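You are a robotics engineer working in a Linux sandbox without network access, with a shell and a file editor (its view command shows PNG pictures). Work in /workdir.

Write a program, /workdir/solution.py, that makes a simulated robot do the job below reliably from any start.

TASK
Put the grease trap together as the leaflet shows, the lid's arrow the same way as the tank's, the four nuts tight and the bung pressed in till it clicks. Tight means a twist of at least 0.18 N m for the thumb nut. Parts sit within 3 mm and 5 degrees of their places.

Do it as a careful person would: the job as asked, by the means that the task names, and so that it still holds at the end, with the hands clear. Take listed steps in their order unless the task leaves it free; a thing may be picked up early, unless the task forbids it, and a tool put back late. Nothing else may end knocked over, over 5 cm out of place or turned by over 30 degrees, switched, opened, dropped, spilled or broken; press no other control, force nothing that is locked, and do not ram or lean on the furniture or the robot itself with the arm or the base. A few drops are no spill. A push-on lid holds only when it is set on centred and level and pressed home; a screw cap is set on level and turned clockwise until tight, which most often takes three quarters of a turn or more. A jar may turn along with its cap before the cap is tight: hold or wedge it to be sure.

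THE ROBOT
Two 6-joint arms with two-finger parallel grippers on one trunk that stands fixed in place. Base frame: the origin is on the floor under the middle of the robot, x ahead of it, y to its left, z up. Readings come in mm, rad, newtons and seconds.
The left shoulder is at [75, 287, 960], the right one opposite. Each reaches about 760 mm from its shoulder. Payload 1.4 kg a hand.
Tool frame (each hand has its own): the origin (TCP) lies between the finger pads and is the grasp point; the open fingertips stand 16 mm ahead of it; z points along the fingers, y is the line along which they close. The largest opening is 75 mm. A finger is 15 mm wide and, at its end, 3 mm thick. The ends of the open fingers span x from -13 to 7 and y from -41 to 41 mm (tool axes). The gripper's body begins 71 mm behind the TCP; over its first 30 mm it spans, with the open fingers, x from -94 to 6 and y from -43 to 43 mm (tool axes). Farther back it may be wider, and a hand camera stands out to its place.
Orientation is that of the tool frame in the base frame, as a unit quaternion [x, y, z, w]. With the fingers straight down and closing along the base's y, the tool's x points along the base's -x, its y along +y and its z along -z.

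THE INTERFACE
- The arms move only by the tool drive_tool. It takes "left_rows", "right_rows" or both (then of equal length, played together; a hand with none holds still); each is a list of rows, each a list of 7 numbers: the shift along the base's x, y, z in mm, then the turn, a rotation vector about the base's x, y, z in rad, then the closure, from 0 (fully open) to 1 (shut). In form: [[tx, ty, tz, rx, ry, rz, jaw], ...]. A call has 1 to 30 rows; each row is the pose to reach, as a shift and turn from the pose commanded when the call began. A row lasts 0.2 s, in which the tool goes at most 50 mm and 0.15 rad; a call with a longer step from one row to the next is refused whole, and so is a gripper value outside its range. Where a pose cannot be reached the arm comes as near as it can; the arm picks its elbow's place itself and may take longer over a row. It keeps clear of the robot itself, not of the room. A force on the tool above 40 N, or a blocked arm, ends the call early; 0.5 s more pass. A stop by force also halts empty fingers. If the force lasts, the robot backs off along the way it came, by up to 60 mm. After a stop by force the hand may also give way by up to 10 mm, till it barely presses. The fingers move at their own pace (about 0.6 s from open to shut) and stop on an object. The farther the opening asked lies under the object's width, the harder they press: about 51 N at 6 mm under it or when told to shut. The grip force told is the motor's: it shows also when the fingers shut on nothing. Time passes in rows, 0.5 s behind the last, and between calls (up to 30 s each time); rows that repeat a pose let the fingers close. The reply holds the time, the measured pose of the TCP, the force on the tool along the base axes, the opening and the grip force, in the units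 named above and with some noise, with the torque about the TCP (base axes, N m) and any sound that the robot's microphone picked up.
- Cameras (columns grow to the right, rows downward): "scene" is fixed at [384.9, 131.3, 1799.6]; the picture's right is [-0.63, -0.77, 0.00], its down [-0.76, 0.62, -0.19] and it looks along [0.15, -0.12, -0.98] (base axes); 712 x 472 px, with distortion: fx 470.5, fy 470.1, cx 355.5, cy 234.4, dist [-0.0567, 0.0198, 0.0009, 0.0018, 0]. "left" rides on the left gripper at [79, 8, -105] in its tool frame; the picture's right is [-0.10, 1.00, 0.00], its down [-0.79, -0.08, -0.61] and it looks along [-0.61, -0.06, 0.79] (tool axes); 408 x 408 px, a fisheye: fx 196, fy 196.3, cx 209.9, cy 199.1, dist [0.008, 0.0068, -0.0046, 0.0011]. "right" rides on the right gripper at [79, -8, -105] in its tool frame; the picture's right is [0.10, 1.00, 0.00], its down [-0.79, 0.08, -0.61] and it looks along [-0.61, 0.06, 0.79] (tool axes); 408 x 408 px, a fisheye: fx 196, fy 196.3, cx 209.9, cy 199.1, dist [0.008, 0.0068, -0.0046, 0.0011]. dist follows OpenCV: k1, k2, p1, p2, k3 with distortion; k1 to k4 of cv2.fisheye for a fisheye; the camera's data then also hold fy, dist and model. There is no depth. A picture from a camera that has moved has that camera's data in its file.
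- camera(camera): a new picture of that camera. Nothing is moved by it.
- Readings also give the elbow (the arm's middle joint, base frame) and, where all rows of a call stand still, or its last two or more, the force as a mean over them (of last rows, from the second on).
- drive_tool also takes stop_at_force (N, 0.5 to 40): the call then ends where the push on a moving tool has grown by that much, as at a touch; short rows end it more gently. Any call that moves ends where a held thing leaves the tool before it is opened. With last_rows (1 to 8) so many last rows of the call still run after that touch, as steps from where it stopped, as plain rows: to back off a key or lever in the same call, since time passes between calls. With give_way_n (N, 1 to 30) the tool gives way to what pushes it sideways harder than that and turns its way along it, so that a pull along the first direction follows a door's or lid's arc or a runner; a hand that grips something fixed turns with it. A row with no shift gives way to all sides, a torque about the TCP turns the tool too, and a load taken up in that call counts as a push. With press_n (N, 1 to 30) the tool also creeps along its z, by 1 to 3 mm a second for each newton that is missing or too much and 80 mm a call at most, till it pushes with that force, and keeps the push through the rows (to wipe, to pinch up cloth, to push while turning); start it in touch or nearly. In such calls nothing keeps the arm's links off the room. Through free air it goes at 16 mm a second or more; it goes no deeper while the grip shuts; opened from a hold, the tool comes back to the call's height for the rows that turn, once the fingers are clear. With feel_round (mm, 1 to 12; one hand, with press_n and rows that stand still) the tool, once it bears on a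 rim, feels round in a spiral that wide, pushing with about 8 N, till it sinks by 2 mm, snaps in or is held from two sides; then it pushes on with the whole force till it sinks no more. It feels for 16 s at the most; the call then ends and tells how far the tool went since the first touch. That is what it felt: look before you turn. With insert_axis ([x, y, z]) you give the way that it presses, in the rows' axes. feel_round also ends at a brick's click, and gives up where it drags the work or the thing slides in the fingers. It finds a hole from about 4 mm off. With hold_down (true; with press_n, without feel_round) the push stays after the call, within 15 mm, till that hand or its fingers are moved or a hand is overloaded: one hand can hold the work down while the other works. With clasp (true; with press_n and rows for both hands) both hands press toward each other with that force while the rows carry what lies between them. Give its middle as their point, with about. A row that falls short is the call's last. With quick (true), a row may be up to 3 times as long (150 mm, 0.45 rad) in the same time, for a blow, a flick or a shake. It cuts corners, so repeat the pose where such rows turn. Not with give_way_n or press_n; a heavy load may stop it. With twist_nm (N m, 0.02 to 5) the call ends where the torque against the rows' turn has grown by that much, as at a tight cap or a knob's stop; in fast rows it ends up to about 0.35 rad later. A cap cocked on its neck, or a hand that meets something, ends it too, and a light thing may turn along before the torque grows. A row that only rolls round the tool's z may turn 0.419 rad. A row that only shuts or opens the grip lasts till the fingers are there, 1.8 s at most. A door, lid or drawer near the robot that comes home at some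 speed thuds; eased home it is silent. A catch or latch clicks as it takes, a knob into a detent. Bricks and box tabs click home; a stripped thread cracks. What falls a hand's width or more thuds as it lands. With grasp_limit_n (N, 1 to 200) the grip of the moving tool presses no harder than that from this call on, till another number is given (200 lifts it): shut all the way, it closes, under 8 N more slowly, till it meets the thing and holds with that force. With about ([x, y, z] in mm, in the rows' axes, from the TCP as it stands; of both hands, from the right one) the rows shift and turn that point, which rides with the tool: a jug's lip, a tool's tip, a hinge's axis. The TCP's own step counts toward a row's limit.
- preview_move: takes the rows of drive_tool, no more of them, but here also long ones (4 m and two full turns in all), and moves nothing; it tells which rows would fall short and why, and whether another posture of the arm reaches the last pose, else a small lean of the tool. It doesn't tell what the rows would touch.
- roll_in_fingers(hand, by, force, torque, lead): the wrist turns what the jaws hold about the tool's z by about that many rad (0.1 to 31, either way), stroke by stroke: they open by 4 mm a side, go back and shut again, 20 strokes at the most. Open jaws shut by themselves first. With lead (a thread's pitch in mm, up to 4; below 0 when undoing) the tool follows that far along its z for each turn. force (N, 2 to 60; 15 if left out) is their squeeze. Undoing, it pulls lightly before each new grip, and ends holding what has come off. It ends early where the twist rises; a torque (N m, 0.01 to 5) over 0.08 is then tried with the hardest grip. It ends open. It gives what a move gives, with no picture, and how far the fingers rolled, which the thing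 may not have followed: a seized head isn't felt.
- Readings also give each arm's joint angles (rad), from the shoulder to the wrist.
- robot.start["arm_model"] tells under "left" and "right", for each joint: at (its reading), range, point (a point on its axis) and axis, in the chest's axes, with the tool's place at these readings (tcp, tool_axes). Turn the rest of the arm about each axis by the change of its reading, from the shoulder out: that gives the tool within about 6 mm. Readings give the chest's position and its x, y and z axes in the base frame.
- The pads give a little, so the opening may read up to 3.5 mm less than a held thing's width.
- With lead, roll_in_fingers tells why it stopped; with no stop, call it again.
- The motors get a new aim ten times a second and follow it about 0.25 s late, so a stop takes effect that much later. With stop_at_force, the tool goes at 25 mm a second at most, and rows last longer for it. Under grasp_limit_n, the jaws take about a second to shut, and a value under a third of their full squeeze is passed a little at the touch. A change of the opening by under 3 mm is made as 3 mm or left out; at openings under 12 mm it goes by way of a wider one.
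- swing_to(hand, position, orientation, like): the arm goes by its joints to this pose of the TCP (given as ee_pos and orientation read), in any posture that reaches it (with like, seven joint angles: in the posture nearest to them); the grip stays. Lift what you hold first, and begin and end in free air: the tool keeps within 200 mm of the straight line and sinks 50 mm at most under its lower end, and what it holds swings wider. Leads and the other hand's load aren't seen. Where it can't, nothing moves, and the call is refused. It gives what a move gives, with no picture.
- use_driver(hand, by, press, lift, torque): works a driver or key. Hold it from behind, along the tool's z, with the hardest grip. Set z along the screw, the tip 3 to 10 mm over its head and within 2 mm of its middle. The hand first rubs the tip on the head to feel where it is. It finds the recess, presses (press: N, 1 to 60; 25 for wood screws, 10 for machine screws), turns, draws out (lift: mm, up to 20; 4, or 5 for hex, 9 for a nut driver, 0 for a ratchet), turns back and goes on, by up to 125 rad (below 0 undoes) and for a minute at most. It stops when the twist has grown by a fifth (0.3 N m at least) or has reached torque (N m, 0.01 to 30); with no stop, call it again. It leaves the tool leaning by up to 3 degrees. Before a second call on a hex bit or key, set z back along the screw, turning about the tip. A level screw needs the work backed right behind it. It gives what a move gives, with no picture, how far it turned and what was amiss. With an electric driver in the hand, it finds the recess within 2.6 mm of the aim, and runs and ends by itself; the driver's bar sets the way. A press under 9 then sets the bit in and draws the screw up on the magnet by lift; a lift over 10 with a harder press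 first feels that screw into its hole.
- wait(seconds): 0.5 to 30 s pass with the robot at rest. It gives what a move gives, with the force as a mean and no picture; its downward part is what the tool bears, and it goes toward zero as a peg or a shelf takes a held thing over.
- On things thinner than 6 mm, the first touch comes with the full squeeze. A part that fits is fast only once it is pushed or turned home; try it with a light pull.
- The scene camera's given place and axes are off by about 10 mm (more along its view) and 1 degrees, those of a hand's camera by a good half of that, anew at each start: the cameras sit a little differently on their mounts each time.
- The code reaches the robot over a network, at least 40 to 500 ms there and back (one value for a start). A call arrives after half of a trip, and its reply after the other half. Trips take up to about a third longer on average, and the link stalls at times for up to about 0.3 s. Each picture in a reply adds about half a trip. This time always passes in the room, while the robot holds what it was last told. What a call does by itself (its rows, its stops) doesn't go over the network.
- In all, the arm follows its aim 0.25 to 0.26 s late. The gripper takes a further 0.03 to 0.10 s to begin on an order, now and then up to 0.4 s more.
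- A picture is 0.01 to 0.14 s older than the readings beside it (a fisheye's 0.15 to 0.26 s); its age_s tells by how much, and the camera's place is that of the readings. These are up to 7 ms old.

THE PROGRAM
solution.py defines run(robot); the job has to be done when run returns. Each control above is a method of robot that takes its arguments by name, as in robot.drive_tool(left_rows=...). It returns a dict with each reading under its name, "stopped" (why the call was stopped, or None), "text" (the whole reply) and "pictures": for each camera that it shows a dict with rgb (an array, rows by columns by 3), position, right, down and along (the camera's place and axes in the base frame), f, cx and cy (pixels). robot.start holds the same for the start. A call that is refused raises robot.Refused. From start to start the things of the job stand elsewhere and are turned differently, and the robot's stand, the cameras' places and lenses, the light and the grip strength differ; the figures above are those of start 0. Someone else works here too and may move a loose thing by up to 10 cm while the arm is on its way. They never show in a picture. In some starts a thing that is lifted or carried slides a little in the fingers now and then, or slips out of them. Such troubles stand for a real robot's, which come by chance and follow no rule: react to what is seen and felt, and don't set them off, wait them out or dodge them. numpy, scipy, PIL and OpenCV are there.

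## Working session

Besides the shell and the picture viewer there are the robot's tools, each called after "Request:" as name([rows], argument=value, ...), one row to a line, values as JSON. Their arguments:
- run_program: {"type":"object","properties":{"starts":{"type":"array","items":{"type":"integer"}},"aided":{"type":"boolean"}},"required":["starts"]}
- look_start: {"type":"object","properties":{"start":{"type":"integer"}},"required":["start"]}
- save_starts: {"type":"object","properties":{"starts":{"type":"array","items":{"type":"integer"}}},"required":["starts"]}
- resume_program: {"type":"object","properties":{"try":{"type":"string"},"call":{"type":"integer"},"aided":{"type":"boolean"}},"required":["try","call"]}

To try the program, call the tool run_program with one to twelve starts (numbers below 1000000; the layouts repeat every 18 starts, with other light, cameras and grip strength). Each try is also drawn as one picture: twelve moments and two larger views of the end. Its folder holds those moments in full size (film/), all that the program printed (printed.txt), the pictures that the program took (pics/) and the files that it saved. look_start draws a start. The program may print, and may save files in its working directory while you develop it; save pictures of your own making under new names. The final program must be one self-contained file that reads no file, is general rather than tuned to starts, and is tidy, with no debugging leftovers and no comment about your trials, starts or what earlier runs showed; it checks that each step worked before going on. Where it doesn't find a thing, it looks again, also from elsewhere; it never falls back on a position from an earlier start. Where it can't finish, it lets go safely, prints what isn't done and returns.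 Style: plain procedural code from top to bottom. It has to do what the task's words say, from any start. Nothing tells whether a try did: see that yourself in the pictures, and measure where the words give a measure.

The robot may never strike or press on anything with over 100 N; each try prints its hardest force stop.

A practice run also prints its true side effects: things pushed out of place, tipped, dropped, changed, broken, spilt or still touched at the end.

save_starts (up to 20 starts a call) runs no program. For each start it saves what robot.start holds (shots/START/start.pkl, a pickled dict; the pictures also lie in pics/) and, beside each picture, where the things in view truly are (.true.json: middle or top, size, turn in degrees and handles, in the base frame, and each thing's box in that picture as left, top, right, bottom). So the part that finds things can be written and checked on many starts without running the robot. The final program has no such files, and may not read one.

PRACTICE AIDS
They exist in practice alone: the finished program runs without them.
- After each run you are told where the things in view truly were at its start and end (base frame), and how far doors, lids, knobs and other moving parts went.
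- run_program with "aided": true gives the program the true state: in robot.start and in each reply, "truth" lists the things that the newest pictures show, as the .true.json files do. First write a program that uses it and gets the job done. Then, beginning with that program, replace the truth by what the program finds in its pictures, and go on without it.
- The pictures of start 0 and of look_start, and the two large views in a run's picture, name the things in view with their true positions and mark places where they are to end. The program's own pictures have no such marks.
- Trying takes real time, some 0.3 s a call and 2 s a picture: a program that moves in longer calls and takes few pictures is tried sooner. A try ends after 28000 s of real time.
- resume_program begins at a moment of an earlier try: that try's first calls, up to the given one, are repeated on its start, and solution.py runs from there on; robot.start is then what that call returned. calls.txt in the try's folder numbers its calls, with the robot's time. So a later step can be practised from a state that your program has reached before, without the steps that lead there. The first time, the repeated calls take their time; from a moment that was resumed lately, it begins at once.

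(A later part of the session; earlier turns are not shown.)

```bash
cd /workdir && cat src/f_motion.py
```

```text
# ---------------------------------------------------------------- room for the hand

def solid_table(name):
    solids = SHAPES[name]["solids"]
    corners = SHAPES[name]["edges"][:, :3]
    return (np.vstack(solids), np.cumsum([0] + [len(s) for s in solids[:-1]]),
            corners.min(0) - (40, 40, 60), corners.max(0) + 60)


SOLID_TABLES = {name: solid_table(name) for name in SHAPES}
TABLE_BELOW_BOARD = 12


def obstacles(*skip):
    """The things that stand about, each with the pose that takes the base frame into its own."""
    return {name: inverse(where(name)) for name in S.parent if name not in skip and S.parent[name] not in HANDS}


def distance(points, scene):
    """How near the points come to the things of a scene or to the table; 40 stands for far."""
    nearest = min(40, points[:, 2].min() - S.table)
    for name, to_own in scene.items():
        planes, first, low, high = SOLID_TABLES[name]
        own = apply(to_own, points)
        own = own[((own > low) & (own < high)).all(1)]
        if len(own):
            depth = np.maximum.reduceat(own @ planes[:, :3].T + planes[:, 3], first, axis=1)
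            nearest = min(nearest, depth.min())
    return nearest


def fingers_at(opening):
    one = FINGER_POINTS + (0, opening / 2, 0)
    return np.vstack([one, one * (1, -1, 1)])


def hand_points(hand):
    """Points on the hand and on what it holds, in the tool's frame."""
    name = held_by(hand)
    load = [apply(local_pose(name), SHAPES[name]["edges"][::3, :3])] if name else []
    return np.vstack([fingers_at(S.opening[hand]), BODY_POINTS, *load])


def reach_margin(hand, tool):
    """Positive if the arm reaches the pose with room to spare; roughly in mm."""
    q, stretch = true_joints(hand, tool)
    q = q - S.x[SLOTS[hand, "offset"]]
    wrist = apply(tool, (-44, 0, -166.3)) - shoulder(hand)
    return min(505 - stretch, stretch - 130, 200 * (np.minimum(q - JOINT_LOW, JOINT_HIGH - q).min() - .07),
               np.hypot(wrist[0], wrist[1]) - 130)


def leaned_into_reach(hand, tool):
    """The pose itself, or else the pose leaned about the TCP as little as the arm needs."""
    across = np.cross(unit((tool[:3, 3] - shoulder(hand)) * (1, 1, 0)), UP)
    for degrees in sorted(np.arange(-60, 61, 1.5), key=abs):
        leaned = pose(tool[:3, 3], nudge(np.r_[0, 0, 0, across * degrees * DEG])[:3, :3] @ tool[:3, :3])
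        if reach_margin(hand, leaned) >= -4:
            return leaned
    raise Trouble(f"the {hand} arm does not reach {tool[:3, 3].round()}")


def raised(tool, height):
    return pose(height * UP) @ tool


# ---------------------------------------------------------------- moving

def wanted_joints(hand, tool):
    """The readings that the joints will have when the tool truly is at the pose."""
    q = true_joints(hand, tool)[0]
    return q - joint_error(hand, q - S.x[SLOTS[hand, "offset"]], S.x, 0)


def closure(opening):
    return float(np.clip(1 - opening / FULL_OPENING, 0, 1))


def drive(hand, commands, jaws=None, **options):
    """Sends one row for each commanded set of joint angles, and more where the steps are too long."""
    jaws = [S.jaw[hand]] * len(commands) if jaws is None else jaws
    steps, last, pace = [], arm_joints(hand, S.aim[hand])[0], 3 if options.get("quick") else 1
    for q, jaw in zip(commands, jaws):
        q = np.clip(q, JOINT_LOW + (.01, .01, .3, .01, .01, .01), JOINT_HIGH - .01)
        gap = between(arm_chain(hand, last)[0], arm_chain(hand, q)[0])
        size = max(np.linalg.norm(gap[:3]) / 44, np.linalg.norm(gap[3:]) / .135, abs(q - last).max() / .25)
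        count = int(size / pace) + 1
        steps += [(arm_chain(hand, last + (q - last) * k / count)[0], jaw) for k in range(1, count + 1)]
        last = q
    while steps:
        start, rows = S.aim[hand], []
        while steps and len(rows) < 30 and np.linalg.norm(between(start, steps[0][0])[3:]) < 2.8:
            aim, jaw = steps.pop(0)
            shift, turn = aim[:3, 3] - start[:3, 3], turn_vector(aim[:3, :3] @ start[:3, :3].T)
            rows.append([float(v) for v in (*shift, *turn, jaw)])
        try:
            reply = S.robot.drive_tool(**{hand + "_rows": rows}, **options)
        except S.robot.Refused as refusal:
            raise Trouble(f"a move was refused: {refusal}")
        S.aim[hand], S.jaw[hand] = aim, jaw
        take_reply(reply)
        if reply["stopped"]:
            S.aim[hand] = arm_chain(hand, S.q[hand])[0]
            raise Trouble(f"the {hand} arm was stopped: {reply['stopped']}")


def lead(hand, q, force=None, at=None):
    """How far the command must lie beyond the joints q to bear the load and push with a force (N)."""
    torque = -load_torque(hand, q)
    if force is not None:
        torque = torque + arm_jacobian(hand, q, at)[:3].T @ force / 1000
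    return torque / STIFFNESS


def line(start, end, step):
    """Poses from start (left out) to end, with steps of at most `step` mm at the fingers or the wrist."""
    shift, turn = end[:3, 3] - start[:3, 3], turn_vector(end[:3, :3] @ start[:3, :3].T)
    count = int(max(np.linalg.norm(shift), 300 * np.linalg.norm(turn)) / step) + 1
    return [pose(start[:3, 3] + shift * f, nudge(np.r_[0, 0, 0, turn * f])[:3, :3] @ start[:3, :3])
            for f in np.arange(1, count + 1) / count]


def commands_along(hand, poses, start=None):
    """Joint commands that lead each joint by its friction in the way that it is going."""
    q = S.q[hand] if start is None else start
    drag = np.clip(trailing(hand) / FRICTION, -1, 1) * (start is None)
    commands = []
    for tool in poses:
        q, before = wanted_joints(hand, tool), q
        drag = np.clip(drag + (q - before) / .003, -1, 1)
        commands.append(q + lead(hand, q) + (.9 * FRICTION - S.x[SLOTS[hand, "backlash"]]) * drag)
    return commands


def move(hand, tool, step=20, opening=None):
    """Goes straight to a pose, easing in at the end."""
    if opening is not None:
        S.jaw[hand] = closure(opening)
    poses = line(where(hand), tool, step)
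    if len(poses) > 1:
        poses[-1:] = line(poses[-2], tool, step * .55)
    drive(hand, commands_along(hand, poses))


def miss(hand, tool, point=(0, 0, 0)):
    """How far a point of the tool is from where the pose would have it: level, in height, in angle."""
    now = where(hand)
    gap = apply(tool, point) - apply(now, point)
    return np.hypot(gap[0], gap[1]), abs(gap[2]), np.linalg.norm(between(now, tool)[3:])


def settle(hand, tool, level=1., height=2., angle=.02, point=(0, 0, 0), tries=4):
    """Corrects the joints, against their friction, till a point of the tool is near enough to its aim."""
    for _ in range(tries):
        if (np.array(miss(hand, tool, point)) <= (level, height, angle)).all():
            return True
        q, now = S.q[hand], where(hand)
        trust = 1 / np.array([level, level, height, angle, angle, angle])
        gap = np.r_[apply(tool, point) - apply(now, point), turn_vector(tool[:3, :3] @ now[:3, :3].T)] * trust
        J = arm_jacobian(hand, q, apply(now, point)) * trust[:, None]
        need = np.linalg.solve(J.T @ J + np.diag(1 / np.array([.02, .012, .012, .03, .03, .03]) ** 2), J.T @ gap)
        way = np.sign(need)
        lag, slack = trailing(hand), S.x[SLOTS[hand, "backlash"]] * (np.tanh(S.lag[hand] / .003) - way)
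        drag = np.where(abs(need) > .001, way * np.clip(way * lag, .8 * FRICTION, 2.5 * FRICTION) + slack, .8 * lag)
        drive(hand, [q + need + lead(hand, q) + drag])
    return bool((np.array(miss(hand, tool, point)) <= (level, height, angle)).all())


def arc(hand, start, end, step):
    """Poses from start to end that swing round the arm's base."""
    centre = shoulder(hand) * (1, 1, 0)
    a, b = (heading(M[:3, 3] - centre) for M in (start, end))
    flat = [pose(R=rot_z(-angle)) @ pose(-centre) @ M for angle, M in ((a, start), (b, end))]
    rolls = [SIDE[hand] * arm_joints(hand, M)[0][5] for M in (start, end)]
    flat = [M @ pose(R=rot_z(roll)) for M, roll in zip(flat, rolls)]
    span = max(np.linalg.norm(end[:3, 3] - start[:3, 3]), 300 * np.linalg.norm(between(start, end)[3:]),
               300 * abs(rolls[1] - rolls[0]))
    count, turn = int(span / step) + 1, between(*flat)[3:]
    return [pose(centre, rot_z(a + f * (b - a)))
            @ pose(flat[0][:3, 3] * (1 - f) + flat[1][:3, 3] * f, flat[0][:3, :3])
            @ nudge(np.r_[0, 0, 0, turn * f]) @ pose(R=rot_z(-rolls[0] * (1 - f) - rolls[1] * f))
            for f in np.arange(1, count + 1) / count]


def travel(hand, tool, opening=None, step=30):
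    """Goes to a pose by the lowest way, up, across and down, that leaves room around hand and load."""
    start, scene, points = where(hand), obstacles(), hand_points(hand)
    if opening is not None:
        points = np.vstack([points, fingers_at(opening)])
    for rise in range(0, 261, 20):
        top = min(start[2, 3], tool[2, 3]) + rise
        a, b = (raised(M, max(top - M[2, 3], 0)) for M in (start, tool))
        across = [leaned_into_reach(hand, M) for M in arc(hand, a, b, step)]
        room = [distance(apply(M, points), scene) for M in across]
        ends = [distance(apply(M, points), scene) - 3 for M in (start, tool)]
        gone = [np.array([np.linalg.norm(between(end, M) * (1, 1, 1, 150, 150, 150)) for M in across])
                for end in (a, b)]
        if (room >= np.minimum(28, np.minimum(ends[0] + .4 * gone[0], ends[1] + .4 * gone[1]))).all():
            break
    else:
        raise Trouble(f"no free way for the {hand} hand")
    up = line(start, a, step * .7) if a[2, 3] > start[2, 3] + 1 else []
    down = line(b, tool, step * .7) if b[2, 3] > tool[2, 3] + 1 else []
    poses = [leaned_into_reach(hand, M) for M in up] + across + [leaned_into_reach(hand, M) for M in down]
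    if len(poses) > 1:
        poses[-1:] = line(poses[-2], poses[-1], step * .4)
    jaws = [S.jaw[hand] if opening is None or k < len(up) else closure(opening) for k in range(len(poses))]
    drive(hand, commands_along(hand, poses), jaws)


def set_jaws(hand, opening, force=None):
    """Opens or shuts the fingers where the hand stands."""
    options = {} if force is None else {"grasp_limit_n": force}
    drive(hand, [arm_joints(hand, S.aim[hand])[0]] * 2, [closure(opening)] * 2, **options)
```

```bash
cd /workdir && cat src/e_filter.py src/g_survey.py
```

```text
# ---------------------------------------------------------------- what is known, and how well

class S:
    """The state of the run."""


ARM_SIGMA = {"base": np.array([13, 13, 10, .015, .015, .015]), "offset": np.full(6, .05), "gain": np.full(6, .008),
             "sag": np.array([.01, 3, 4, 8, 8, .01]) / 1000, "backlash": np.full(6, .001), "give": np.full(6, .03),
             "play": np.array([1.3, 1.2, 1.3, 2, 2.5, 2.5]) / 1000, "tool": np.array([1, 1, 2, .008, .008, .001]),
             "mount": np.array([4, 4, 6.5, .008, .008, .008])}
MIDDLE_JOINTS = np.array([0, .6, 1.3, .7, 1.57, 0])
SLOTS = {key: slice(6 * k, 6 * k + 6) for k, key in enumerate(
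    [(hand, what) for hand in HANDS for what in ARM_SIGMA] + ["scene", *SHAPES])}
GOOD_MATCH = .7
ON_SUPPORT = (2, 2, .3, .2 * DEG, .2 * DEG, 1 * DEG)


class Trouble(Exception):
    """A step did not work; the text says what went wrong."""


def reset_slot(key, sigma):
    k = SLOTS[key]
    S.x[k], S.cov[k, :], S.cov[:, k] = 0, 0, 0
    S.cov[k, k] = np.diag(np.square(sigma))


def take_reply(reply):
    """Notes the readings; the play of a joint that has moved is less well known."""
    S.reply = reply
    for hand in HANDS:
        read = pose(reply[hand + "_ee_pos"], Rotation.from_quat(reply[hand + "_orientation"]).as_matrix())
        q = np.array(reply[hand + "_joint angles"])[[0, 1, 3, 4, 5, 6]]
        tool = arm_chain(hand, q)[0]
        trust = np.array([8, 8, 8, 1200, 1200, 1200.])
        gap = np.r_[read[:3, 3] - tool[:3, 3], turn_vector(read[:3, :3] @ tool[:3, :3].T)] * trust
        J = arm_jacobian(hand, q) * trust[:, None]
        q = q + np.linalg.solve(J.T @ J + 1000. ** 2 * np.eye(6), J.T @ gap)
        k, keep = SLOTS[hand, "play"], np.exp(-np.maximum(abs(q - S.q.get(hand, q)) - .001, 0) / .1)
        S.x[k] *= keep
        S.cov[k, :] *= keep[:, None]
        S.cov[:, k] *= keep
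        S.cov[k, k] += np.diag((1 - keep ** 2) * ARM_SIGMA["play"] ** 2)
        S.q[hand], S.opening[hand] = q, reply[hand + "_opening"]
        S.read[hand] = read
        S.aim.setdefault(hand, read)
        S.lag[hand] = trailing(hand)


def held_by(hand):
    return next((name for name, parent in S.parent.items() if parent == hand), None)


def load_torque(hand, q):
    """Joint torques (N m) from the weight of what the hand carries."""
    name = held_by(hand)
    if name is None:
        return np.zeros(6)
    middle = apply(arm_chain(hand, q)[0], local_pose(name)[:3, 3])
    return -WEIGHT[name] / 1000 * arm_jacobian(hand, q, middle)[2]


def trailing(hand):
    """How far each joint trails its command, beyond what the load explains."""
    return arm_joints(hand, S.aim[hand])[0] - S.q[hand] + load_torque(hand, S.q[hand]) / STIFFNESS


def joint_error(hand, q, x, lag):
    """How far the true joint angles lie from the readings q, while the joints trail their commands by the lag."""
    offset, gain, sag, backlash, give, play = (x[SLOTS[hand, k]] for k in list(ARM_SIGMA)[1:7])
    torque = own_weight_torque(hand, q) + load_torque(hand, q)
    return offset + gain * (q - MIDDLE_JOINTS) + sag * torque + backlash * np.tanh(lag / .003) + give * lag + play


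def base_error(hand, x):
    return pose(shoulder(hand)) @ nudge(x[SLOTS[hand, "base"]]) @ pose(-shoulder(hand))


def true_joints(hand, tool):
    """The true joint angles and the arm's stretch for a true pose of the tool."""
    tool = inverse(base_error(hand, S.x)) @ tool @ inverse(nudge(S.x[SLOTS[hand, "tool"]]))
    return arm_joints(hand, tool, .26)


def local_pose(name, x=None):
    return S.base[name] @ nudge((S.x if x is None else x)[SLOTS[name]])


def where(name, x=None):
    """The true pose, in the base frame, of a thing or of a hand's tool."""
    x = S.x if x is None else x
    if name in HANDS:
        q = S.q[name] + joint_error(name, S.q[name], x, S.lag[name])
        return base_error(name, x) @ arm_chain(name, q)[0] @ nudge(x[SLOTS[name, "tool"]])
    parent = S.parent[name]
    return local_pose(name, x) if parent is None else where(parent, x) @ local_pose(name, x)


def camera_at(camera, x=None):
    x = S.x if x is None else x
    if camera == "scene":
        return S.base["scene"] @ nudge(x[SLOTS["scene"]])
    return where(camera, x) @ S.base[camera] @ nudge(x[SLOTS[camera, "mount"]])


def put(name, parent, world_pose, sigma=ON_SUPPORT):
    """Notes that a thing now stands on, or is held by, the parent."""
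    base = world_pose if parent is None else inverse(where(parent)) @ world_pose
    S.parent[name], S.base[name] = parent, base
    reset_slot(name, sigma)


def loosen(name, sigma, frame=np.eye(4)):
    """Allows that a thing has shifted since it was last seen; sigma is meant in the given frame of the thing."""
    R = frame[:3, :3]
    A = np.block([[R, np.cross(frame[:3, 3], R.T).T], [np.zeros((3, 3)), R]]) * sigma
    S.cov[SLOTS[name], SLOTS[name]] += A @ A.T


def linearise(camera, name, x):
    """The pose of a thing in a camera's frame, and how it changes with the state."""
    keys, link = ["scene"] if camera == "scene" else [(camera, what) for what in ARM_SIGMA], name
    while link is not None:
        keys += [(link, what) for what in ARM_SIGMA] if link in HANDS else [link]
        link = S.parent.get(link)
    seen = inverse(camera_at(camera, x)) @ where(name, x)
    H = np.zeros((6, len(x)))
    for i in {i for key in keys for i in range(SLOTS[key].start, SLOTS[key].stop)}:
        shifted = x.copy()
        shifted[i] += 1e-5
        H[:, i] = between(seen, inverse(camera_at(camera, shifted)) @ where(name, shifted)) / 1e-5
    return seen, H


def absorb(camera, name, fit, seen, H, doubt=1):
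    """Kalman update by one fit, which is never trusted beyond a small floor."""
    floor = np.diag(np.square([.25, .25, .25, .002, .002, .002])) * doubt ** 2
    soften = np.linalg.inv(np.eye(6) + fit["information"] @ floor)
    information, pull = soften @ fit["information"], soften @ fit["pull"]
    x = S.x
    for again in (True, False):
        gain = S.cov @ H.T @ np.linalg.inv(np.eye(6) + information @ H @ S.cov @ H.T)
        away = between(seen, fit["pose"])
        x = S.x + gain @ (information @ (away + H @ (x - S.x)) + pull)
        if not again or np.linalg.norm(away[3:]) < .02:
            break
        seen, H = linearise(camera, name, x)
    S.x, S.cov = x, S.cov - gain @ information @ H @ S.cov
    S.cov = (S.cov + S.cov.T) / 2


# ---------------------------------------------------------------- looking

def snapshot(camera):
    """A picture; if a hand's camera has crept on since the last readings, another one after a pause."""
    for _ in range(3):
        picture = {**S.robot.camera(camera=camera)["pictures"][camera], "camera": camera}
        if camera == "scene":
            break
        mount = inverse(S.read[camera]) @ camera_pose(picture)
        crept = np.linalg.norm(between(S.mount[camera], mount) * (1, 1, 1, 200, 200, 200))
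        S.mount[camera] = S.mount[camera] @ nudge(between(S.mount[camera], mount) * (.3 if crept < 2.5 else .05))
        if crept < 1.6:
            break
        log("crept", float(crept))  #dev
        take_reply(S.robot.wait(seconds=.5))
    return picture


def blockers(camera, skip):
    """The solids, in the camera's frame, of the hand and of all things but the skipped ones."""
    eye = camera_at(camera)
    solids = [planes @ inverse(where(name)) @ eye for name in S.parent if name not in skip
              for planes in SHAPES[name]["solids"]]
    if camera in HANDS and camera not in skip:
        solids += [planes @ inverse(where(camera)) @ eye for planes in gripper_solids(S.opening[camera])]
    return solids


def try_fit(picture, name, part=None, skip=()):
    """Fits a thing where it is expected, without yet believing the result."""
    camera = picture["camera"]
    seen, H = linearise(camera, name, S.x)
    cov = H @ S.cov @ H.T + np.diag(np.square([.3, .3, .3, .002, .002, .002]))
    fit = fit_shape(picture, part or SHAPES[name], seen, cov, blockers(camera, (name, *skip)))
    return fit, seen, H


def see(picture, name, part=None, skip=(), least=.55, doubt=1):
    """Updates the state from a thing in a picture.  True if it is there, None if it could not show."""
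    fit, seen, H = try_fit(picture, name, part, skip)
    if fit is None:
        return None
    if fit["match"] < least:
        return False
    absorb(picture["camera"], name, fit, seen, H, doubt)
    return True


def see_again(picture, name, **how):
    """Like see, but if a thing fits poorly, allows for more play in the arm and tries again."""
    found = see(picture, name, least=GOOD_MATCH, **how)
    if found is False:
        if picture["camera"] in HANDS:
            k = SLOTS[picture["camera"], "play"]
            S.cov[k, k] += np.diag(np.square(3 * ARM_SIGMA["play"]))
        found = see(picture, name, least=.6, **how)
    return found


def see_kit(picture):
    """Gets a camera's bearings, roughly from the board and all on it as one shape, then from the board's edges."""
    to_board = inverse(where("board"))
    places = {name: to_board @ where(name) for name in BOARD_PLACE if S.parent[name] not in HANDS}
    see_again(picture, "board", part=kit_shape(places), skip=["board", *places], doubt=3)
    see(picture, "board", least=GOOD_MATCH)


def see_fingers(picture):
    hand = picture["camera"]
    return see(picture, hand, finger_outline(S.opening[hand]), skip=SHAPES)


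def look(hand, *names):
    """Takes a picture with a hand's camera and fits the named things; tells which were found."""
    picture = snapshot(hand)
    found = {name: see_kit(picture) if name == "board" else see_again(picture, name) if name == "tank"
             else see(picture, name) for name in names}
    if held_by(hand) is None and S.opening[hand] > 35 and S.finger_looks[hand] < 6:
        S.finger_looks[hand] += bool(see_fingers(picture))
    S.picture = picture
    return found


# ---------------------------------------------------------------- finding the kit

def begin(robot):
    S.robot, S.x, S.cov = robot, np.zeros(6 * len(SLOTS)), np.zeros((6 * len(SLOTS),) * 2)
    S.q, S.lag, S.opening, S.aim, S.read, S.mount, S.parent = {}, {}, {}, {}, {}, {}, {}
    S.finger_looks, S.working, S.oriented = {hand: 0 for hand in HANDS}, None, []
    S.source, S.drawn_from, S.nut_on, S.blocked = {}, {}, {}, []
    take_reply(robot.start)
    S.jaw = {hand: closure(S.opening[hand]) for hand in HANDS}
    pictures = {camera: {**picture, "camera": camera} for camera, picture in robot.start["pictures"].items()}
    S.base = {"scene": camera_pose(pictures["scene"])}
    reset_slot("scene", (8, 8, 15, .015, .015, .015))
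    for hand in HANDS:
        for what, sigma in ARM_SIGMA.items():
            reset_slot((hand, what), sigma)
        S.x[SLOTS[hand, "backlash"]] = np.array([-2.3, -.9, -.4, -.4, -.5, -.5]) / 1000
        S.x[SLOTS[hand, "give"]] = -.05
        S.base[hand] = S.mount[hand] = inverse(S.aim[hand]) @ camera_pose(pictures[hand])
        see_fingers(pictures[hand])
    return pictures["scene"]


def colour_maps(picture):
    """How red, orange, yellow and blue each pixel is, from 0 to 1, whatever the light."""
    r, g, b = np.moveaxis(np.log(cv2.GaussianBlur(picture["rgb"], (0, 0), .7).astype(np.float32) + 12), 2, 0)
    warm, cool = r - g - np.median(r - g), g - b - np.median(g - b)
    maps = {RED: (warm - 1.3 * abs(cool) - .15) / .25, ORANGE: np.minimum(warm - .15, cool - .25) / .15,
            YELLOW: (cool - 1.5 * abs(warm - .1) - .3) / .25, BLUE: np.minimum(-warm - .1, -cool - .15) / .15}
    return {colour: np.clip(m, 0, 1) for colour, m in maps.items()}


def board_guesses(picture, height):
    """Poses of the board that put the coloured parts on the picture's coloured patches, best first."""
    maps, to_camera, cell = colour_maps(picture), inverse(camera_at("scene")), 5
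    x, y = np.meshgrid(np.arange(-100, 1200, cell), np.arange(-1000, 1000, cell), indexing="ij")
    spots = [(RED, nut, (0, 0, 16)) for nut in NUTS] + [
        (ORANGE, "bung", (0, 0, 16)), (YELLOW, "lid", (-40, -45, 6)), (YELLOW, "lid", (40, -45, 6)),
        (YELLOW, "weir", (0, 0, 60)), (BLUE, "baffle", (0, -35, 75)), (BLUE, "baffle", (0, 35, 75))]
    layers = []
    for colour, name, point in spots:
        spot = apply(BOARD_PLACE[name], point)
        uv = project(picture, apply(to_camera, np.stack([x, y, np.full(x.shape, height + spot[2])], -1)))
        layer = cv2.remap(cv2.dilate(maps[colour], np.ones((3, 3))), uv.astype(np.float32), None, cv2.INTER_LINEAR)
        layers.append((spot, cv2.GaussianBlur(layer, (0, 0), 1.2)))
    guesses = []
    for yaw in np.arange(0, 360, 2) * DEG:
        total = 0
        for spot, layer in layers:
            shift = rot_z(yaw) @ spot / cell
            total = total + cv2.warpAffine(layer, np.array([[1, 0, -shift[1]], [0, 1, -shift[0]]]), layer.shape[::-1])
        k = np.argmax(total)
        guesses.append((total.flat[k], pose((x.flat[k], y.flat[k], height), rot_z(yaw))))
    best = []
    for score, M in sorted(guesses, key=lambda guess: -guess[0]):
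        if all(np.linalg.norm(between(M, other) * (1, 1, 1, 0, 0, 300)) > 60 for other in best):
            best.append(M)
    return best[:3]


def find_board(picture):
    """Finds the board with its parts in a picture of the scene camera."""
    kit, sigma, fits = kit_shape(BOARD_PLACE), (12, 12, 20, .1 * DEG, .1 * DEG, 2.5 * DEG), []
    for guess in board_guesses(picture, 750):
        put("board", None, guess, sigma)
        fit = try_fit(picture, "board", kit)[0]
        fits += [(fit["score"], guess)] if fit else []
    if not fits:
        return False
    put("board", None, max(fits, key=lambda fit: fit[0])[1], sigma)
    if not see(picture, "board", kit, least=.5):
        return False
    for name, place in BOARD_PLACE.items():
        put(name, "board", where("board") @ place)
    S.table = where("board")[2, 3] - TABLE_BELOW_BOARD
    return True



# ---------------------------------------------------------------- finding a thing that is not where it was

ROUND = ["pipe", "bung", *NUTS]


def ground(point):
    """The height of the board, or else of the table, under a point."""
    x, y, _ = apply(inverse(where("board")), point)
    on_board = abs(x) < 360 and abs(y) < 140
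    return apply(where("board"), (x, y, 0 if on_board else -TABLE_BELOW_BOARD))[2]


def edge_layer(picture, x, y, z):
    """The picture's colour gradients as they would lie on a level plane."""
    X = apply(inverse(camera_at(picture["camera"])), np.stack([x, y, np.full(x.shape, z)], -1))
    uv = project(picture, X)
    flat = cv2.remap(picture["rgb"], uv.astype(np.float32), None, cv2.INTER_LINEAR).astype(np.float32)
    inside = in_picture(picture, X, uv)[..., None]
    return [cv2.Sobel(flat, -1, *order) / 8 * inside for order in ((0, 1), (1, 0))]


def edge_response(layer, angle, colour):
    """Where the layer has an edge that faces the given way, from 0 to 1."""
    c, s = np.cos(angle), np.sin(angle)
    across, along = c * layer[0] + s * layer[1], c * layer[1] - s * layer[0]
    e = np.maximum(-across @ colour, 0) if any(colour) else np.linalg.norm(across, axis=2)
    e = np.maximum(e - np.linalg.norm(along, axis=2), 0).astype(np.float32)
    return cv2.dilate(e * e / (e * e + 5 ** 2), np.ones((3, 3)))


def scan(picture, name, radius):
    """Upright poses round the last known place that put the thing's upper edges on edges of the picture."""
    edges = SHAPES[name]["edges"]
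    edges = edges[edges[:, 8] > .9]
    edges = edges[::len(edges) // 90 + 1]
    centre, size, cell = where(name)[:3, 3], np.hypot(edges[:, 0], edges[:, 1]).max(), 2
    inner, border = int(radius / cell), int(size / cell) + 2
    x, y = centre[:2, None, None] + cell * np.mgrid[-inner - border:inner + border, -inner - border:inner + border]
    turns = heading(where(name)[:3, 0]) + (np.zeros(1) if name in ROUND else np.arange(-90 * DEG, 90 * DEG, 5 / size))
    guesses = []
    for height in {round(ground(centre + (*corner, 0))) for corner in circle(radius, sides=8)} | {round(ground(centre))}:
        layers, responses = {z: edge_layer(picture, x, y, height + z) for z in set(edges[:, 2].round())}, {}
        best, best_turn = np.zeros((2, 2 * inner, 2 * inner))
        for turn in turns:
            total = 0
            for e in placed(pose(R=rot_z(turn)), shape([edges]))["edges"]:
                key = round(e[2]), round(heading(e[9:12]) / (15 * DEG)) % 24, tuple(e[16:19])
                if key not in responses:
                    responses[key] = edge_response(layers[key[0]], key[1] * 15 * DEG, key[2])
                i, j = border + np.rint(e[:2] / cell).astype(int)
                total = total + responses[key][i:i + 2 * inner, j:j + 2 * inner]
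            best_turn[total > best], best = turn, np.maximum(best, total)
        best = cv2.GaussianBlur(best, (0, 0), .7)
        for i, j in np.argwhere((best == cv2.dilate(best, np.ones((7, 7)))) & (best > .3 * len(edges))):
            spot = (x[i + border, j + border], y[i + border, j + border], height)
            guesses.append((best[i, j], pose(spot, rot_z(best_turn[i, j]))))
    scene, points = obstacles(name, *riders(name)), edges[:, :3] * (1, 1, .7)
    guesses = [M for _, M in sorted(guesses, key=lambda guess: -guess[0])[:40] if abs(ground(M[:3, 3]) - M[2, 3]) < 4]
    return [M for M in guesses if distance(apply(M, points), scene) > 3][:6]


def riders(name):
    return [other for other, parent in S.parent.items() if parent == name]


def search(picture, name, radius, rival=None):
    """Searches a picture for a thing round its last known place, and notes it where it fits better than the rival."""
    least, lowest = (max(GOOD_MATCH, rival["match"] + .1), rival["score"]) if rival else (GOOD_MATCH, 0)
    known, sigma, trials = (S.parent[name], S.base[name], S.x.copy(), S.cov.copy()), (3, 3, .7, .005, .005, .04), []
    for guess in [] if name in SLOT_X else scan(picture, name, radius):
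        put(name, "board", guess, sigma)
        fit = try_fit(picture, name)[0]
        log("  guess", name, guess[:3, 3], heading(guess[:3, 0]) / DEG, *((fit["count"], float(fit["match"]), float(fit["score"])) if fit else ()))  #dev
        if fit and fit["match"] > least and fit["score"] > lowest and fit["count"] > 11:
            trials.append((fit["score"], guess))
        S.parent[name], S.base[name], S.x, S.cov = known[0], known[1], known[2].copy(), known[3].copy()
    if trials:
        put(name, "board", max(trials, key=lambda trial: trial[0])[1], sigma)
        see(picture, name)
    return bool(trials)


def find(picture, name):
    """Like see, but a thing that fits poorly where it was is searched for round there."""
    fit = try_fit(picture, name)[0]
    if (not fit or fit["match"] < GOOD_MATCH) and S.parent[name] == "board" and search(picture, name, 130, fit):
        return True
    return see(picture, name)


def seek(hand, name):
    """Looks for a thing from above, from several places, and last with the scene camera."""
    centre = where(name)[:3, 3] * (1, 1, 0) + (S.table + 270) * UP
    bearing = heading(centre - shoulder(hand))
    for shift, turn in [((-40, 0), 0), ((-60, 90), -.5), ((-60, -90), .5), ((-160, 0), 0), (None, 0)]:
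        if shift is None:
            park(hand)
            picture = snapshot("scene")
        else:
            spot = centre + rot_z(bearing) @ (*shift, 0)
            outward = (spot - shoulder(hand)) * (1, 1, 0)
            spot += unit(outward) * (np.clip(np.linalg.norm(outward), 250, 560) - np.linalg.norm(outward))
            travel(hand, leaned_into_reach(hand, pose(spot, tool_axes(bearing + turn, 30 * DEG))))
            picture = snapshot(hand)
        see_kit(picture)
        if name != "tank":
            find(picture, "tank")
        if see(picture, name, least=GOOD_MATCH - .1 * (name in SLOT_X)) or search(picture, name, 160 if shift else 300):
            return
    raise Trouble(f"the {name} is not to be seen")
```

```bash
cd /workdir && cat src/c_vision.py src/d_things.py
```

```text
# ---------------------------------------------------------------- edges in pictures

def camera_pose(picture):
    u, _, v = np.linalg.svd(np.column_stack([picture["right"], picture["down"], picture["along"]]))
    return pose(picture["position"], u @ v)


def project(picture, X):
    """Pixels of points given in the camera's frame."""
    k = picture["dist"]
    if picture.get("model") == "fisheye":
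        r = np.hypot(X[..., 0], X[..., 1]) + 1e-9
        t = np.arctan2(r, X[..., 2])
        s = t * np.polyval([k[3], k[2], k[1], k[0], 1], t * t) / r
        x, y = X[..., 0] * s, X[..., 1] * s
    else:
        a, b = X[..., 0] / X[..., 2], X[..., 1] / X[..., 2]
        r2 = a * a + b * b
        s = np.polyval([k[4], k[1], k[0], 1], r2)
        x = a * s + 2 * k[2] * a * b + k[3] * (r2 + 2 * a * a)
        y = b * s + k[2] * (r2 + 2 * b * b) + 2 * k[3] * a * b
    return np.stack([picture["cx"] + picture["f"] * x, picture["cy"] + picture["fy"] * y], -1)


def hidden(points, solids, margin):
    """Which points (camera frame) lie behind one of the solids, grown by the margin."""
    if not solids or not len(points):
        return np.zeros(len(points), bool)
    planes = np.vstack(solids)
    first = np.cumsum([0] + [len(s) for s in solids[:-1]])
    slope = points @ planes[:, :3].T + 1e-9
    t = (margin - planes[:, 3]) / slope
    enter = np.maximum.reduceat(np.where(slope < 0, t, 0), first, axis=1)
    leave = np.minimum.reduceat(np.where(slope > 0, t, 1), first, axis=1)
    return (enter < leave).any(1)


def in_picture(picture, X, uv, border=6):
    height, width = picture["rgb"].shape[:2]
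    inside = (uv > border).all(-1) & (uv < (width - border, height - border)).all(-1)
    if picture.get("model") == "fisheye":
        return inside & (np.hypot(uv[..., 0] - picture["cx"], uv[..., 1] - picture["cy"]) < 1.09 * picture["f"])
    return inside & (X[..., 2] > 0)


def visible_samples(picture, part, M, blockers, spacing=3.):
    """The samples of a shape at pose M (camera frame) that should show, about `spacing` pixels apart."""
    seen = placed(M, part)
    e = seen["edges"]
    X, kind = e[:, :3], e[:, 15]
    sight, scale = -unit(X), picture["f"] / np.linalg.norm(X, axis=1)
    face1, face2 = (sight * e[:, 6:9]).sum(1), (sight * e[:, 9:12]).sum(1)
    contour = np.where(kind == PRINTED, face1 > .08, face1 * face2 < 0)
    crease = (kind == SHARP) & (np.minimum(face1 * e[:, 12], face2 * e[:, 13]) * scale > 2.5)
    uv = project(picture, X)
    step = (project(picture, X + .1 * e[:, 3:6]) - uv) * 10
    pixels = np.linalg.norm(step, axis=1) * e[:, 14]
    ids = np.flatnonzero((contour | crease) & in_picture(picture, X, uv))
    ids = ids[np.diff(np.floor(np.cumsum(pixels[ids]) / spacing), prepend=0) > 0]
    ids = ids[~hidden(X[ids], seen["solids"], -.25)]
    ids = ids[~hidden(X[ids], blockers, 0)]
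    normal = unit(step[ids]) @ [[0, 1], [-1, 0]]
    outward = np.where(kind[ids, None] == PRINTED, 0, e[ids, 6:9]) + e[ids, 9:12]
    normal *= np.sign(((project(picture, X[ids] + .1 * outward) - uv[ids]) * normal).sum(1) + 1e-12)[:, None]
    jacobian = np.stack([((project(picture, apply(M @ nudge(d), part["edges"][ids, :3])) - uv[ids]) * normal).sum(1)
                         for d in np.eye(6) * 1e-4], 1) * 1e4
    return {"ids": ids, "uv": uv[ids], "normal": normal, "jacobian": jacobian,
            "colour": e[ids, 16:19] * contour[ids, None], "weight": np.where(contour[ids], 1, .6)}


def edge_peaks(picture, samples, reach):
    """Offsets (pixels) and strengths of the edges that cross each sample's normal."""
    if "float" not in picture:
        picture["float"] = picture["rgb"].astype(np.float32)
    r = np.arange(-reach - 3, reach + 3.01, .5)
    normal = samples["normal"][:, None]
    line = samples["uv"][:, None] + r[:, None] * normal
    profile = 0
    for k in (-1.6, -.55, .55, 1.6):
        at = (line + k * normal @ [[0, 1], [-1, 0]]).astype(np.float32)
        profile = profile + cv2.remap(picture["float"], at, None, cv2.INTER_LINEAR, borderMode=cv2.BORDER_REPLICATE) / 4
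    slope = gaussian_filter1d(profile, 1.3, axis=1, order=1) * 2
    signed = np.maximum(-(slope * samples["colour"][:, None]).sum(2), 0)
    e = np.where(samples["colour"].any(1)[:, None], signed, np.linalg.norm(slope, axis=2))
    before, here, after = e[:, 5:-7], e[:, 6:-6], e[:, 7:-5]
    peak = (here > before) & (here >= after)
    offset = r[6:-6] + np.where(peak, .25 * (after - before) / (2 * here - before - after + 1e-6), 0)
    strongest = cv2.dilate(e, np.ones((1, 17), np.uint8))[:, 6:-6]
    strength = peak * here ** 2 / (here ** 2 + 5. ** 2) * np.sqrt(here / (strongest + 1e-6))
    order = np.argsort(-strength, axis=1)[:, :3 + reach // 2]
    return np.take_along_axis(offset, order, 1), np.take_along_axis(strength, order, 1)


def edge_odds(offset, strength, shift, blur, reach):
    """How much likelier than clutter each peak is for a sample that lies `shift` along its normal."""
    clutter = (strength.sum(-1, keepdims=True) + 1) / (2 * reach + 6)
    return strength * np.exp(-.5 * ((offset - shift) / blur) ** 2) / (2.5 * blur * clutter)


def search_edges(picture, samples, mean, cov):
    """Tries many nudges around the expected one and gives the best few that differ."""
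    J = samples["jacobian"]
    spread = np.sqrt(np.quantile(((J @ cov) * J).sum(1), .97))
    reach = int(np.clip(3.5 * spread + 3, 5, 60))
    offset, strength = edge_peaks(picture, samples, reach)
    grid = np.arange(-reach, reach + .01, .5)
    prior, metric, worth = np.linalg.inv(cov), J.T @ J / len(J), min(.3, 60 / len(J))
    tries = mean + np.vstack([np.zeros(6), RANDOM.multivariate_normal(np.zeros(6), 1.5 * cov, 3000)])
    blur = max(spread / 4, 1.2)
    for level in range(12):
        odds = edge_odds(offset[:, None], strength[:, None], grid[None, :, None], blur, reach).sum(2)
        table = np.pad(np.log(.4 + odds) * samples["weight"][:, None], ((0, 0), (1, 1)), constant_values=-.5)
        cells = np.clip(np.rint(2 * (tries @ J.T + reach)).astype(int) + 1, 0, len(grid) + 1)
        score = worth * table[np.arange(len(J)), cells].sum(1) - .5 * (((tries - mean) @ prior) * (tries - mean)).sum(1)
        order, best = np.argsort(-score)[:600], []
        while len(order) and len(best) < 12:
            best.append(tries[order[0]])
            apart = tries[order] - best[-1]
            order = order[((apart @ metric) * apart).sum(1) > (1.2 * blur) ** 2]
        if blur <= 1.2 and level >= 2:
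            break
        local = np.linalg.inv(prior + metric / (.6 * blur) ** 2)
        steps = RANDOM.multivariate_normal(np.zeros(6), local, 120) * np.linspace(0, 1.3, 120)[:, None]
        tries = (np.array(best)[:, None] + steps).reshape(-1, 6)
        blur = max(blur * .75, 1.2)
    return best[:4]


def refine_edges(picture, part, expected, M, prior, blockers):
    """Settles the pose M on the nearest edges; None if too little of the shape shows."""
    for blurs in ((1.6, 1.3, 1.1, 1.), (.9, .8, .7, .7, .7)):
        samples = visible_samples(picture, part, M, blockers)
        J, step = samples["jacobian"], np.zeros(6)
        if len(J) < 8:
            return None
        offset, strength = edge_peaks(picture, samples, 5)
        worth, away = min(.3, 60 / len(J)), between(expected, M)
        for blur in blurs:
            odds = edge_odds(offset, strength, (J @ step)[:, None], blur, 5)
            match = odds.sum(1) / (.4 + odds.sum(1))
            target = (odds * offset).sum(1) / (odds.sum(1) + 1e-9)
            weight = match * samples["weight"] * worth / .5 ** 2
            information = (J.T * weight) @ J
            pull = (J.T * weight) @ target
            step = np.linalg.solve(information + prior, pull - prior @ away)
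        M = M @ nudge(step)
    away = between(expected, M)
    return {"pose": M, "information": information, "pull": pull - information @ step, "count": len(J),
            "match": np.average(match, weights=samples["weight"]), "samples": samples,
            "residual": target - J @ step, "matches": match,
            "score": worth * np.log(.4 + odds.sum(1)) @ samples["weight"] - .5 * away @ prior @ away}


def fit_shape(picture, part, expected, cov, blockers):
    """Finds a shape near its expected pose (camera frame); cov is that of a nudge in its own axes."""
    samples = visible_samples(picture, part, expected, blockers, 4.)
    if len(samples["ids"]) < 8:
        return None
    prior = np.linalg.inv(cov)
    fits = [refine_edges(picture, part, expected, expected @ nudge(v), prior, blockers)
            for v in search_edges(picture, samples, np.zeros(6), cov)]
    return max(filter(None, fits), key=lambda fit: fit["score"], default=None)


# ---------------------------------------------------------------- the things of the job
# Each frame has its origin in the middle of the thing's underside; the arrows of tank and lid are +x.

FLANGE_TOP, STUD_TOP, RIB_TOP, TANK_FLOOR, SPIGOT_TOP, LID_THICKNESS = 114, 132, 109, 18, 38, 6
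STUDS = [(-108, 74), (108, 74), (108, -74), (-108, -74)]
SLOT_X = {"screen": -35, "baffle": 10, "weir": 55}
PLATE_HEIGHT = {"screen": 90, "baffle": 92, "weir": 72}
RACK_X = {"screen": 290, "baffle": 190, "weir": 240}
STRAINER_X, SPIGOT_X, BUNG_HOLE_X = -73, 84, 80
NUTS = ["nut 1", "nut 2", "nut 3", "nut 4"]
FACING_FRONT = rot_x(90 * DEG)
LID_LABEL = mark(rectangle(-60.2, 60.2, -60.2, -29.9), LID_THICKNESS, YELLOW)

SHAPES = {
    "board": joined(mark(rectangle(-359.5, 359.5, -139.3, 139.3, 8), 0),
                    shape(solids=[block(rectangle(-360, 360, -140, 140), -12, 0)]),
                    shape(solids=[block(rectangle(x - 8, x + 8, 4, 128), 0, 17) for x in RACK_X.values()])),
    "tank": joined(
        mark(rectangle(-122, 122, -86, 86, 8), FLANGE_TOP),
        rim(rectangle(-107, 107, -62, 62), TANK_FLOOR, FLANGE_TOP, 15),
        walls(107, 62, 122, 86, FLANGE_TOP - 3, FLANGE_TOP),
        walls(107, 62, 109.5, 64.5, 14, FLANGE_TOP - 2),
        shape([outline_edges(rectangle(-109.5, 109.5, -64.5, 64.5), 14, FLANGE_TOP - 3, top=False)],
              [block(rectangle(-108, 108, -63, 63), 14, TANK_FLOOR)]),
        placed(pose((0, -64.5, 0), FACING_FRONT), mark(rectangle(-60, 60, 58, 88), 0, YELLOW)),
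        placed(pose((0, 0, 84), rot_y(-90 * DEG)), prism(circle(19.8), 109.5, 132)),
        placed(pose((0, 0, 40), rot_y(90 * DEG)), prism(circle(19.3), 109.5, 132.3, DARK)),
        shape(solids=[block(rectangle(x - 5, x + 5, y - 5, y + 5), TANK_FLOOR, RIB_TOP)
                      for x in SLOT_X.values() for y in (-57, 57)]),
        prism(circle(10.3, SPIGOT_X), TANK_FLOOR, SPIGOT_TOP, bottom=False),
        *[prism(circle(2.9, x, y, 16), FLANGE_TOP, STUD_TOP) for x, y in STUDS]),
    "screen": plate(PLATE_HEIGHT["screen"]),
    "baffle": plate(PLATE_HEIGHT["baffle"], BLUE),
    "weir": plate(PLATE_HEIGHT["weir"], YELLOW),
    "strainer": joined(shape([outline_edges(rectangle(-57.6, 57.6, -28.6, 28.6), 0, 78, rim=2.5)]),
                       rim(rectangle(-55.2, 55.2, -26, 26), 0, 78, 2.5),
                       shape(solids=[block(rectangle(-57.6, 57.6, -28.6, 28.6), 0, 78)]),
                       prism(rectangle(-5.8, 5.8, -25.5, 25.5), 78, 91.5, bottom=False)),
    "pipe": joined(prism(circle(13.9), 0, 80), rim(circle(10.9), 0, 80, 3)),
    "lid": joined(prism(rectangle(-121.8, 121.8, -85.8, 85.8, 8), 0, LID_THICKNESS),
                  prism(rectangle(-38.5, 38.5, -7.3, 7.3), LID_THICKNESS, 31.6),
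                  LID_LABEL,
                  rim(circle(11.3, BUNG_HOLE_X), 0, LID_THICKNESS),
                  *[rim(circle(3.5, x, y, 12), 0, LID_THICKNESS) for x, y in STUDS]),
    "bung": joined(prism(circle(14.7), 8, 10.6, ORANGE), prism(circle(8.8), 10.6, 24),
                   shape(solids=[block(circle(11, sides=12), 0, 8)])),
    **{nut: joined(prism(circle(13.35), 6, 18, RED), mark(circle(2.9, sides=12), 18, DARK),
                   shape(solids=[block(circle(7, sides=12), 0, 6)])) for nut in NUTS},
}

# Where the parts board keeps each part.  This only tells where to look first.
BOARD_PLACE = {"tank": pose((0, 42, 0)), "strainer": pose((215, -75, 0)), "pipe": pose((325, -75, 0)),
               "lid": pose((-262, 0, 0), rot_z(90 * DEG)), "bung": pose((115, -105, 0)),
               **{name: pose((x, 66, 0)) for name, x in RACK_X.items()},
               **{nut: pose((-125 + 60 * k, -105, 0)) for k, nut in enumerate(NUTS)}}
WEIGHT = {"screen": 1.1, "baffle": .8, "weir": .8, "strainer": 1., "pipe": .3, "lid": 3., "bung": .1,
          **{nut: .1 for nut in NUTS}}  # newtons


def kit_shape(places):
    return joined(SHAPES["board"], *[placed(M, SHAPES[name]) for name, M in places.items()])


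# ---------------------------------------------------------------- the arms

HANDS = ("left", "right")
SIDE = {"left": 1, "right": -1}
JOINT_LOW = np.array([-2.583, -1.535, .035, -1.535, .035, -2.059])
JOINT_HIGH = np.array([3.019, 2.059, 3.054, 1.535, 3.106, 2.059])
STIFFNESS = np.array([80, 80, 80, 10, 10, 10.])  # N m per rad
FRICTION = np.array([5, 15, 14, 9, 8, 8.]) / 1000  # how far a joint trails its command
UPPER_ARM, FOREARM, ELBOW_KINK = 264, np.hypot(245, 60), np.arctan2(60, 245)
FLIP = np.diag([-1., 1, -1])
FULL_OPENING = 75
# A finger, from tip to root: z, outer face, and z, x, y of its slanted far edge; y counts from the pad.
FINGER = np.array([(14.8, 3., 14.8, -2.3, -.4), (6.8, 4.2, 6.8, -11.7, -.1), (-1.2, 5.5, -1.2, -19.7, .3),
                   (-13.2, 7.8, -11.2, -27.8, .7), (-25.2, 12.7, -21.2, -35.9, 1.1),
                   (-37.2, 17.5, -31.2, -44.2, 1.5), (-49.2, 22.2, -41.2, -52.9, 2.)])
FINGER_FRONT = 7.4


def shoulder(hand):
    return np.array([60, 300 * SIDE[hand], 960.])


def arm_chain(hand, q):
    """The tool's pose, and a point on and the direction of each joint's axis."""
    s = SIDE[hand]
    R0 = rot_z(-s * q[0])
    R1 = R0 @ rot_y(q[1])
    R2 = R1 @ rot_y(q[2] - np.pi / 2)
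    R3 = R2 @ rot_y(q[3] - np.pi / 2)
    R4 = R3 @ rot_x(s * (q[4] - np.pi / 2))
    R5 = R4 @ rot_z(s * q[5])
    points = np.cumsum([shoulder(hand), R0 @ (20, 0, 0), R1 @ (0, 0, UPPER_ARM), R2 @ (245, 0, 60),
                        R3 @ (0, 0, -74), np.zeros(3)], axis=0)
    axes = np.array([-s * UP, R0[:, 1], R0[:, 1], R0[:, 1], s * R3[:, 0], s * R4[:, 2]])
    return pose(points[5] + R5 @ (-44, 0, -166.3), R5 @ FLIP), points, axes


def arm_jacobian(hand, q, point=None):
    """Shift of a point (the TCP if none) and turn of the tool for each joint's turn, in base axes."""
    tool, points, axes = arm_chain(hand, q)
    return np.hstack([np.cross(axes, (tool[:3, 3] if point is None else point) - points), axes]).T


def arm_joints(hand, tool, least_bend=0.):
    """The joint angles for a tool pose, and how far the arm must stretch (516 at the most)."""
    s = SIDE[hand]
    wrist = apply(tool, (-44, 0, -166.3)) - shoulder(hand)
    bearing = heading(wrist)
    M = rot_z(-bearing) @ tool[:3, :3] @ FLIP
    pitch = np.arctan2(M[0, 2], M[2, 2])
    x, z = np.hypot(wrist[0], wrist[1]) - 20 + 74 * np.sin(pitch), wrist[2] + 74 * np.cos(pitch)
    stretch = np.hypot(x, z)
    cosine = (stretch ** 2 - UPPER_ARM ** 2 - FOREARM ** 2) / (2 * UPPER_ARM * FOREARM)
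    bend = np.arccos(np.clip(cosine, -1, np.cos(least_bend)))
    lift = np.arctan2(x, z) - np.arctan2(FOREARM * np.sin(bend), UPPER_ARM + FOREARM * np.cos(bend))
    return np.array([-s * bearing, lift, bend + ELBOW_KINK, pitch + np.pi - lift - bend - ELBOW_KINK,
                     np.pi / 2 - s * np.arcsin(np.clip(M[1, 2], -1, 1)), s * np.arctan2(M[1, 0], M[1, 1])]), stretch


def own_weight_torque(hand, q):
    tool, points, axes = arm_chain(hand, q)
    middles = np.vstack([points[0], (points[1:4] + points[2:5]) / 2, points[5], apply(tool, (-44, 0, -90))])
    weights = np.array([0, 14.4, 9.8, 4.6, 3.9, 7.8]) / 1000
    levers = np.triu(np.ones((6, 6))) * weights @ middles - points * np.cumsum(weights[::-1])[::-1, None]
    return (np.cross(levers, -UP) * axes).sum(1)


def tool_axes(bearing, tilt):
    """Fingers tilted from straight down toward the bearing, closing level, with the camera behind."""
    return rot_z(bearing) @ rot_y(-tilt) @ FLIP


def finger_outline(opening):
    """The fingers' edges as the hand's camera sees them."""
    edges, front = [], np.array([1., 0, 0])
    for s in (1, -1):
        out = np.array([0, s, 0.])
        outer = np.c_[np.full(7, FINGER_FRONT), s * (opening / 2 + FINGER[:, 1]), FINGER[:, 0]]
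        far = np.c_[FINGER[:, 3], s * (opening / 2 + FINGER[:, 4]), FINGER[:, 2]]
        tip = np.array([FINGER_FRONT, far[0, 1], far[0, 2]])
        edges += [edge(a, b, front, out, 9, 9, PRINTED, ANY) for a, b in zip([tip, *outer], outer)]
        edges += [edge(a, b, -out, -front, 9, 9, PRINTED, ANY) for a, b in zip([tip, *far[:-2]], far)]
    return shape(edges)


def gripper_solids(opening):
    """What hides things from the hand's own camera, a little grown."""
    solids = [block(rectangle(-100, 11, -50, 50), -200, -62), block(rectangle(-100, 11, -62, 62), -75, -56)]
    sections = [(17, 4.5, -4), (-13, 9.5, -32), (-56, 27, -72)]
    for s in (1, -1):
        for pair in zip(sections, sections[1:]):
            solids.append(hull([(x, s * (opening / 2 + y), z) for z, thick, far in pair
                                for x in (far, 9) for y in (-1, thick)]))
    return solids


def spread_points(corners, step):
    """Points about `step` apart on all lines between the given corners."""
    corners = np.array(corners, float)
    return np.vstack([np.linspace(a, b, int(np.linalg.norm(b - a) / step) + 2)
                      for k, a in enumerate(corners) for b in corners[:k]])


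def finger_points():
    points = []
    for z in np.r_[16:-47:-3.5, -53:-72:-9]:
        far = np.interp(-z, np.r_[-FINGER[:4, 2], 46], np.r_[FINGER[:4, 3], -92])
        thick = np.interp(-z, -FINGER[:, 0], FINGER[:, 1])
        points += [(x, y, z) for x in np.linspace(far, FINGER_FRONT, 5 + int(-far / 30)) for y in (0, thick)]
    return np.array(points)


def body_points():
    """Points on the gripper's body, its motors, the camera and the camera's rod."""
    ring = circle(1, sides=10)
    camera = [(90 + 16 * np.cos(a), y, -127 + 16 * np.sin(a)) for a in np.arange(4) * 90 * DEG for y in (-20, -7, 7, 20)]
    return np.vstack([spread_points([(x, y, z) for x in (-94, 6) for y in (-43, 43)], 9) for z in (-71, -101)]
                     + [np.c_[ring * r + (-44, 0), np.full(10, z)] for r, z in ((31, -125), (40, -150), (45, -185))]
                     + [camera, np.linspace((-15, 0, -126), (75, 0, -126), 12)])


FINGER_POINTS, BODY_POINTS = finger_points(), body_points()
```

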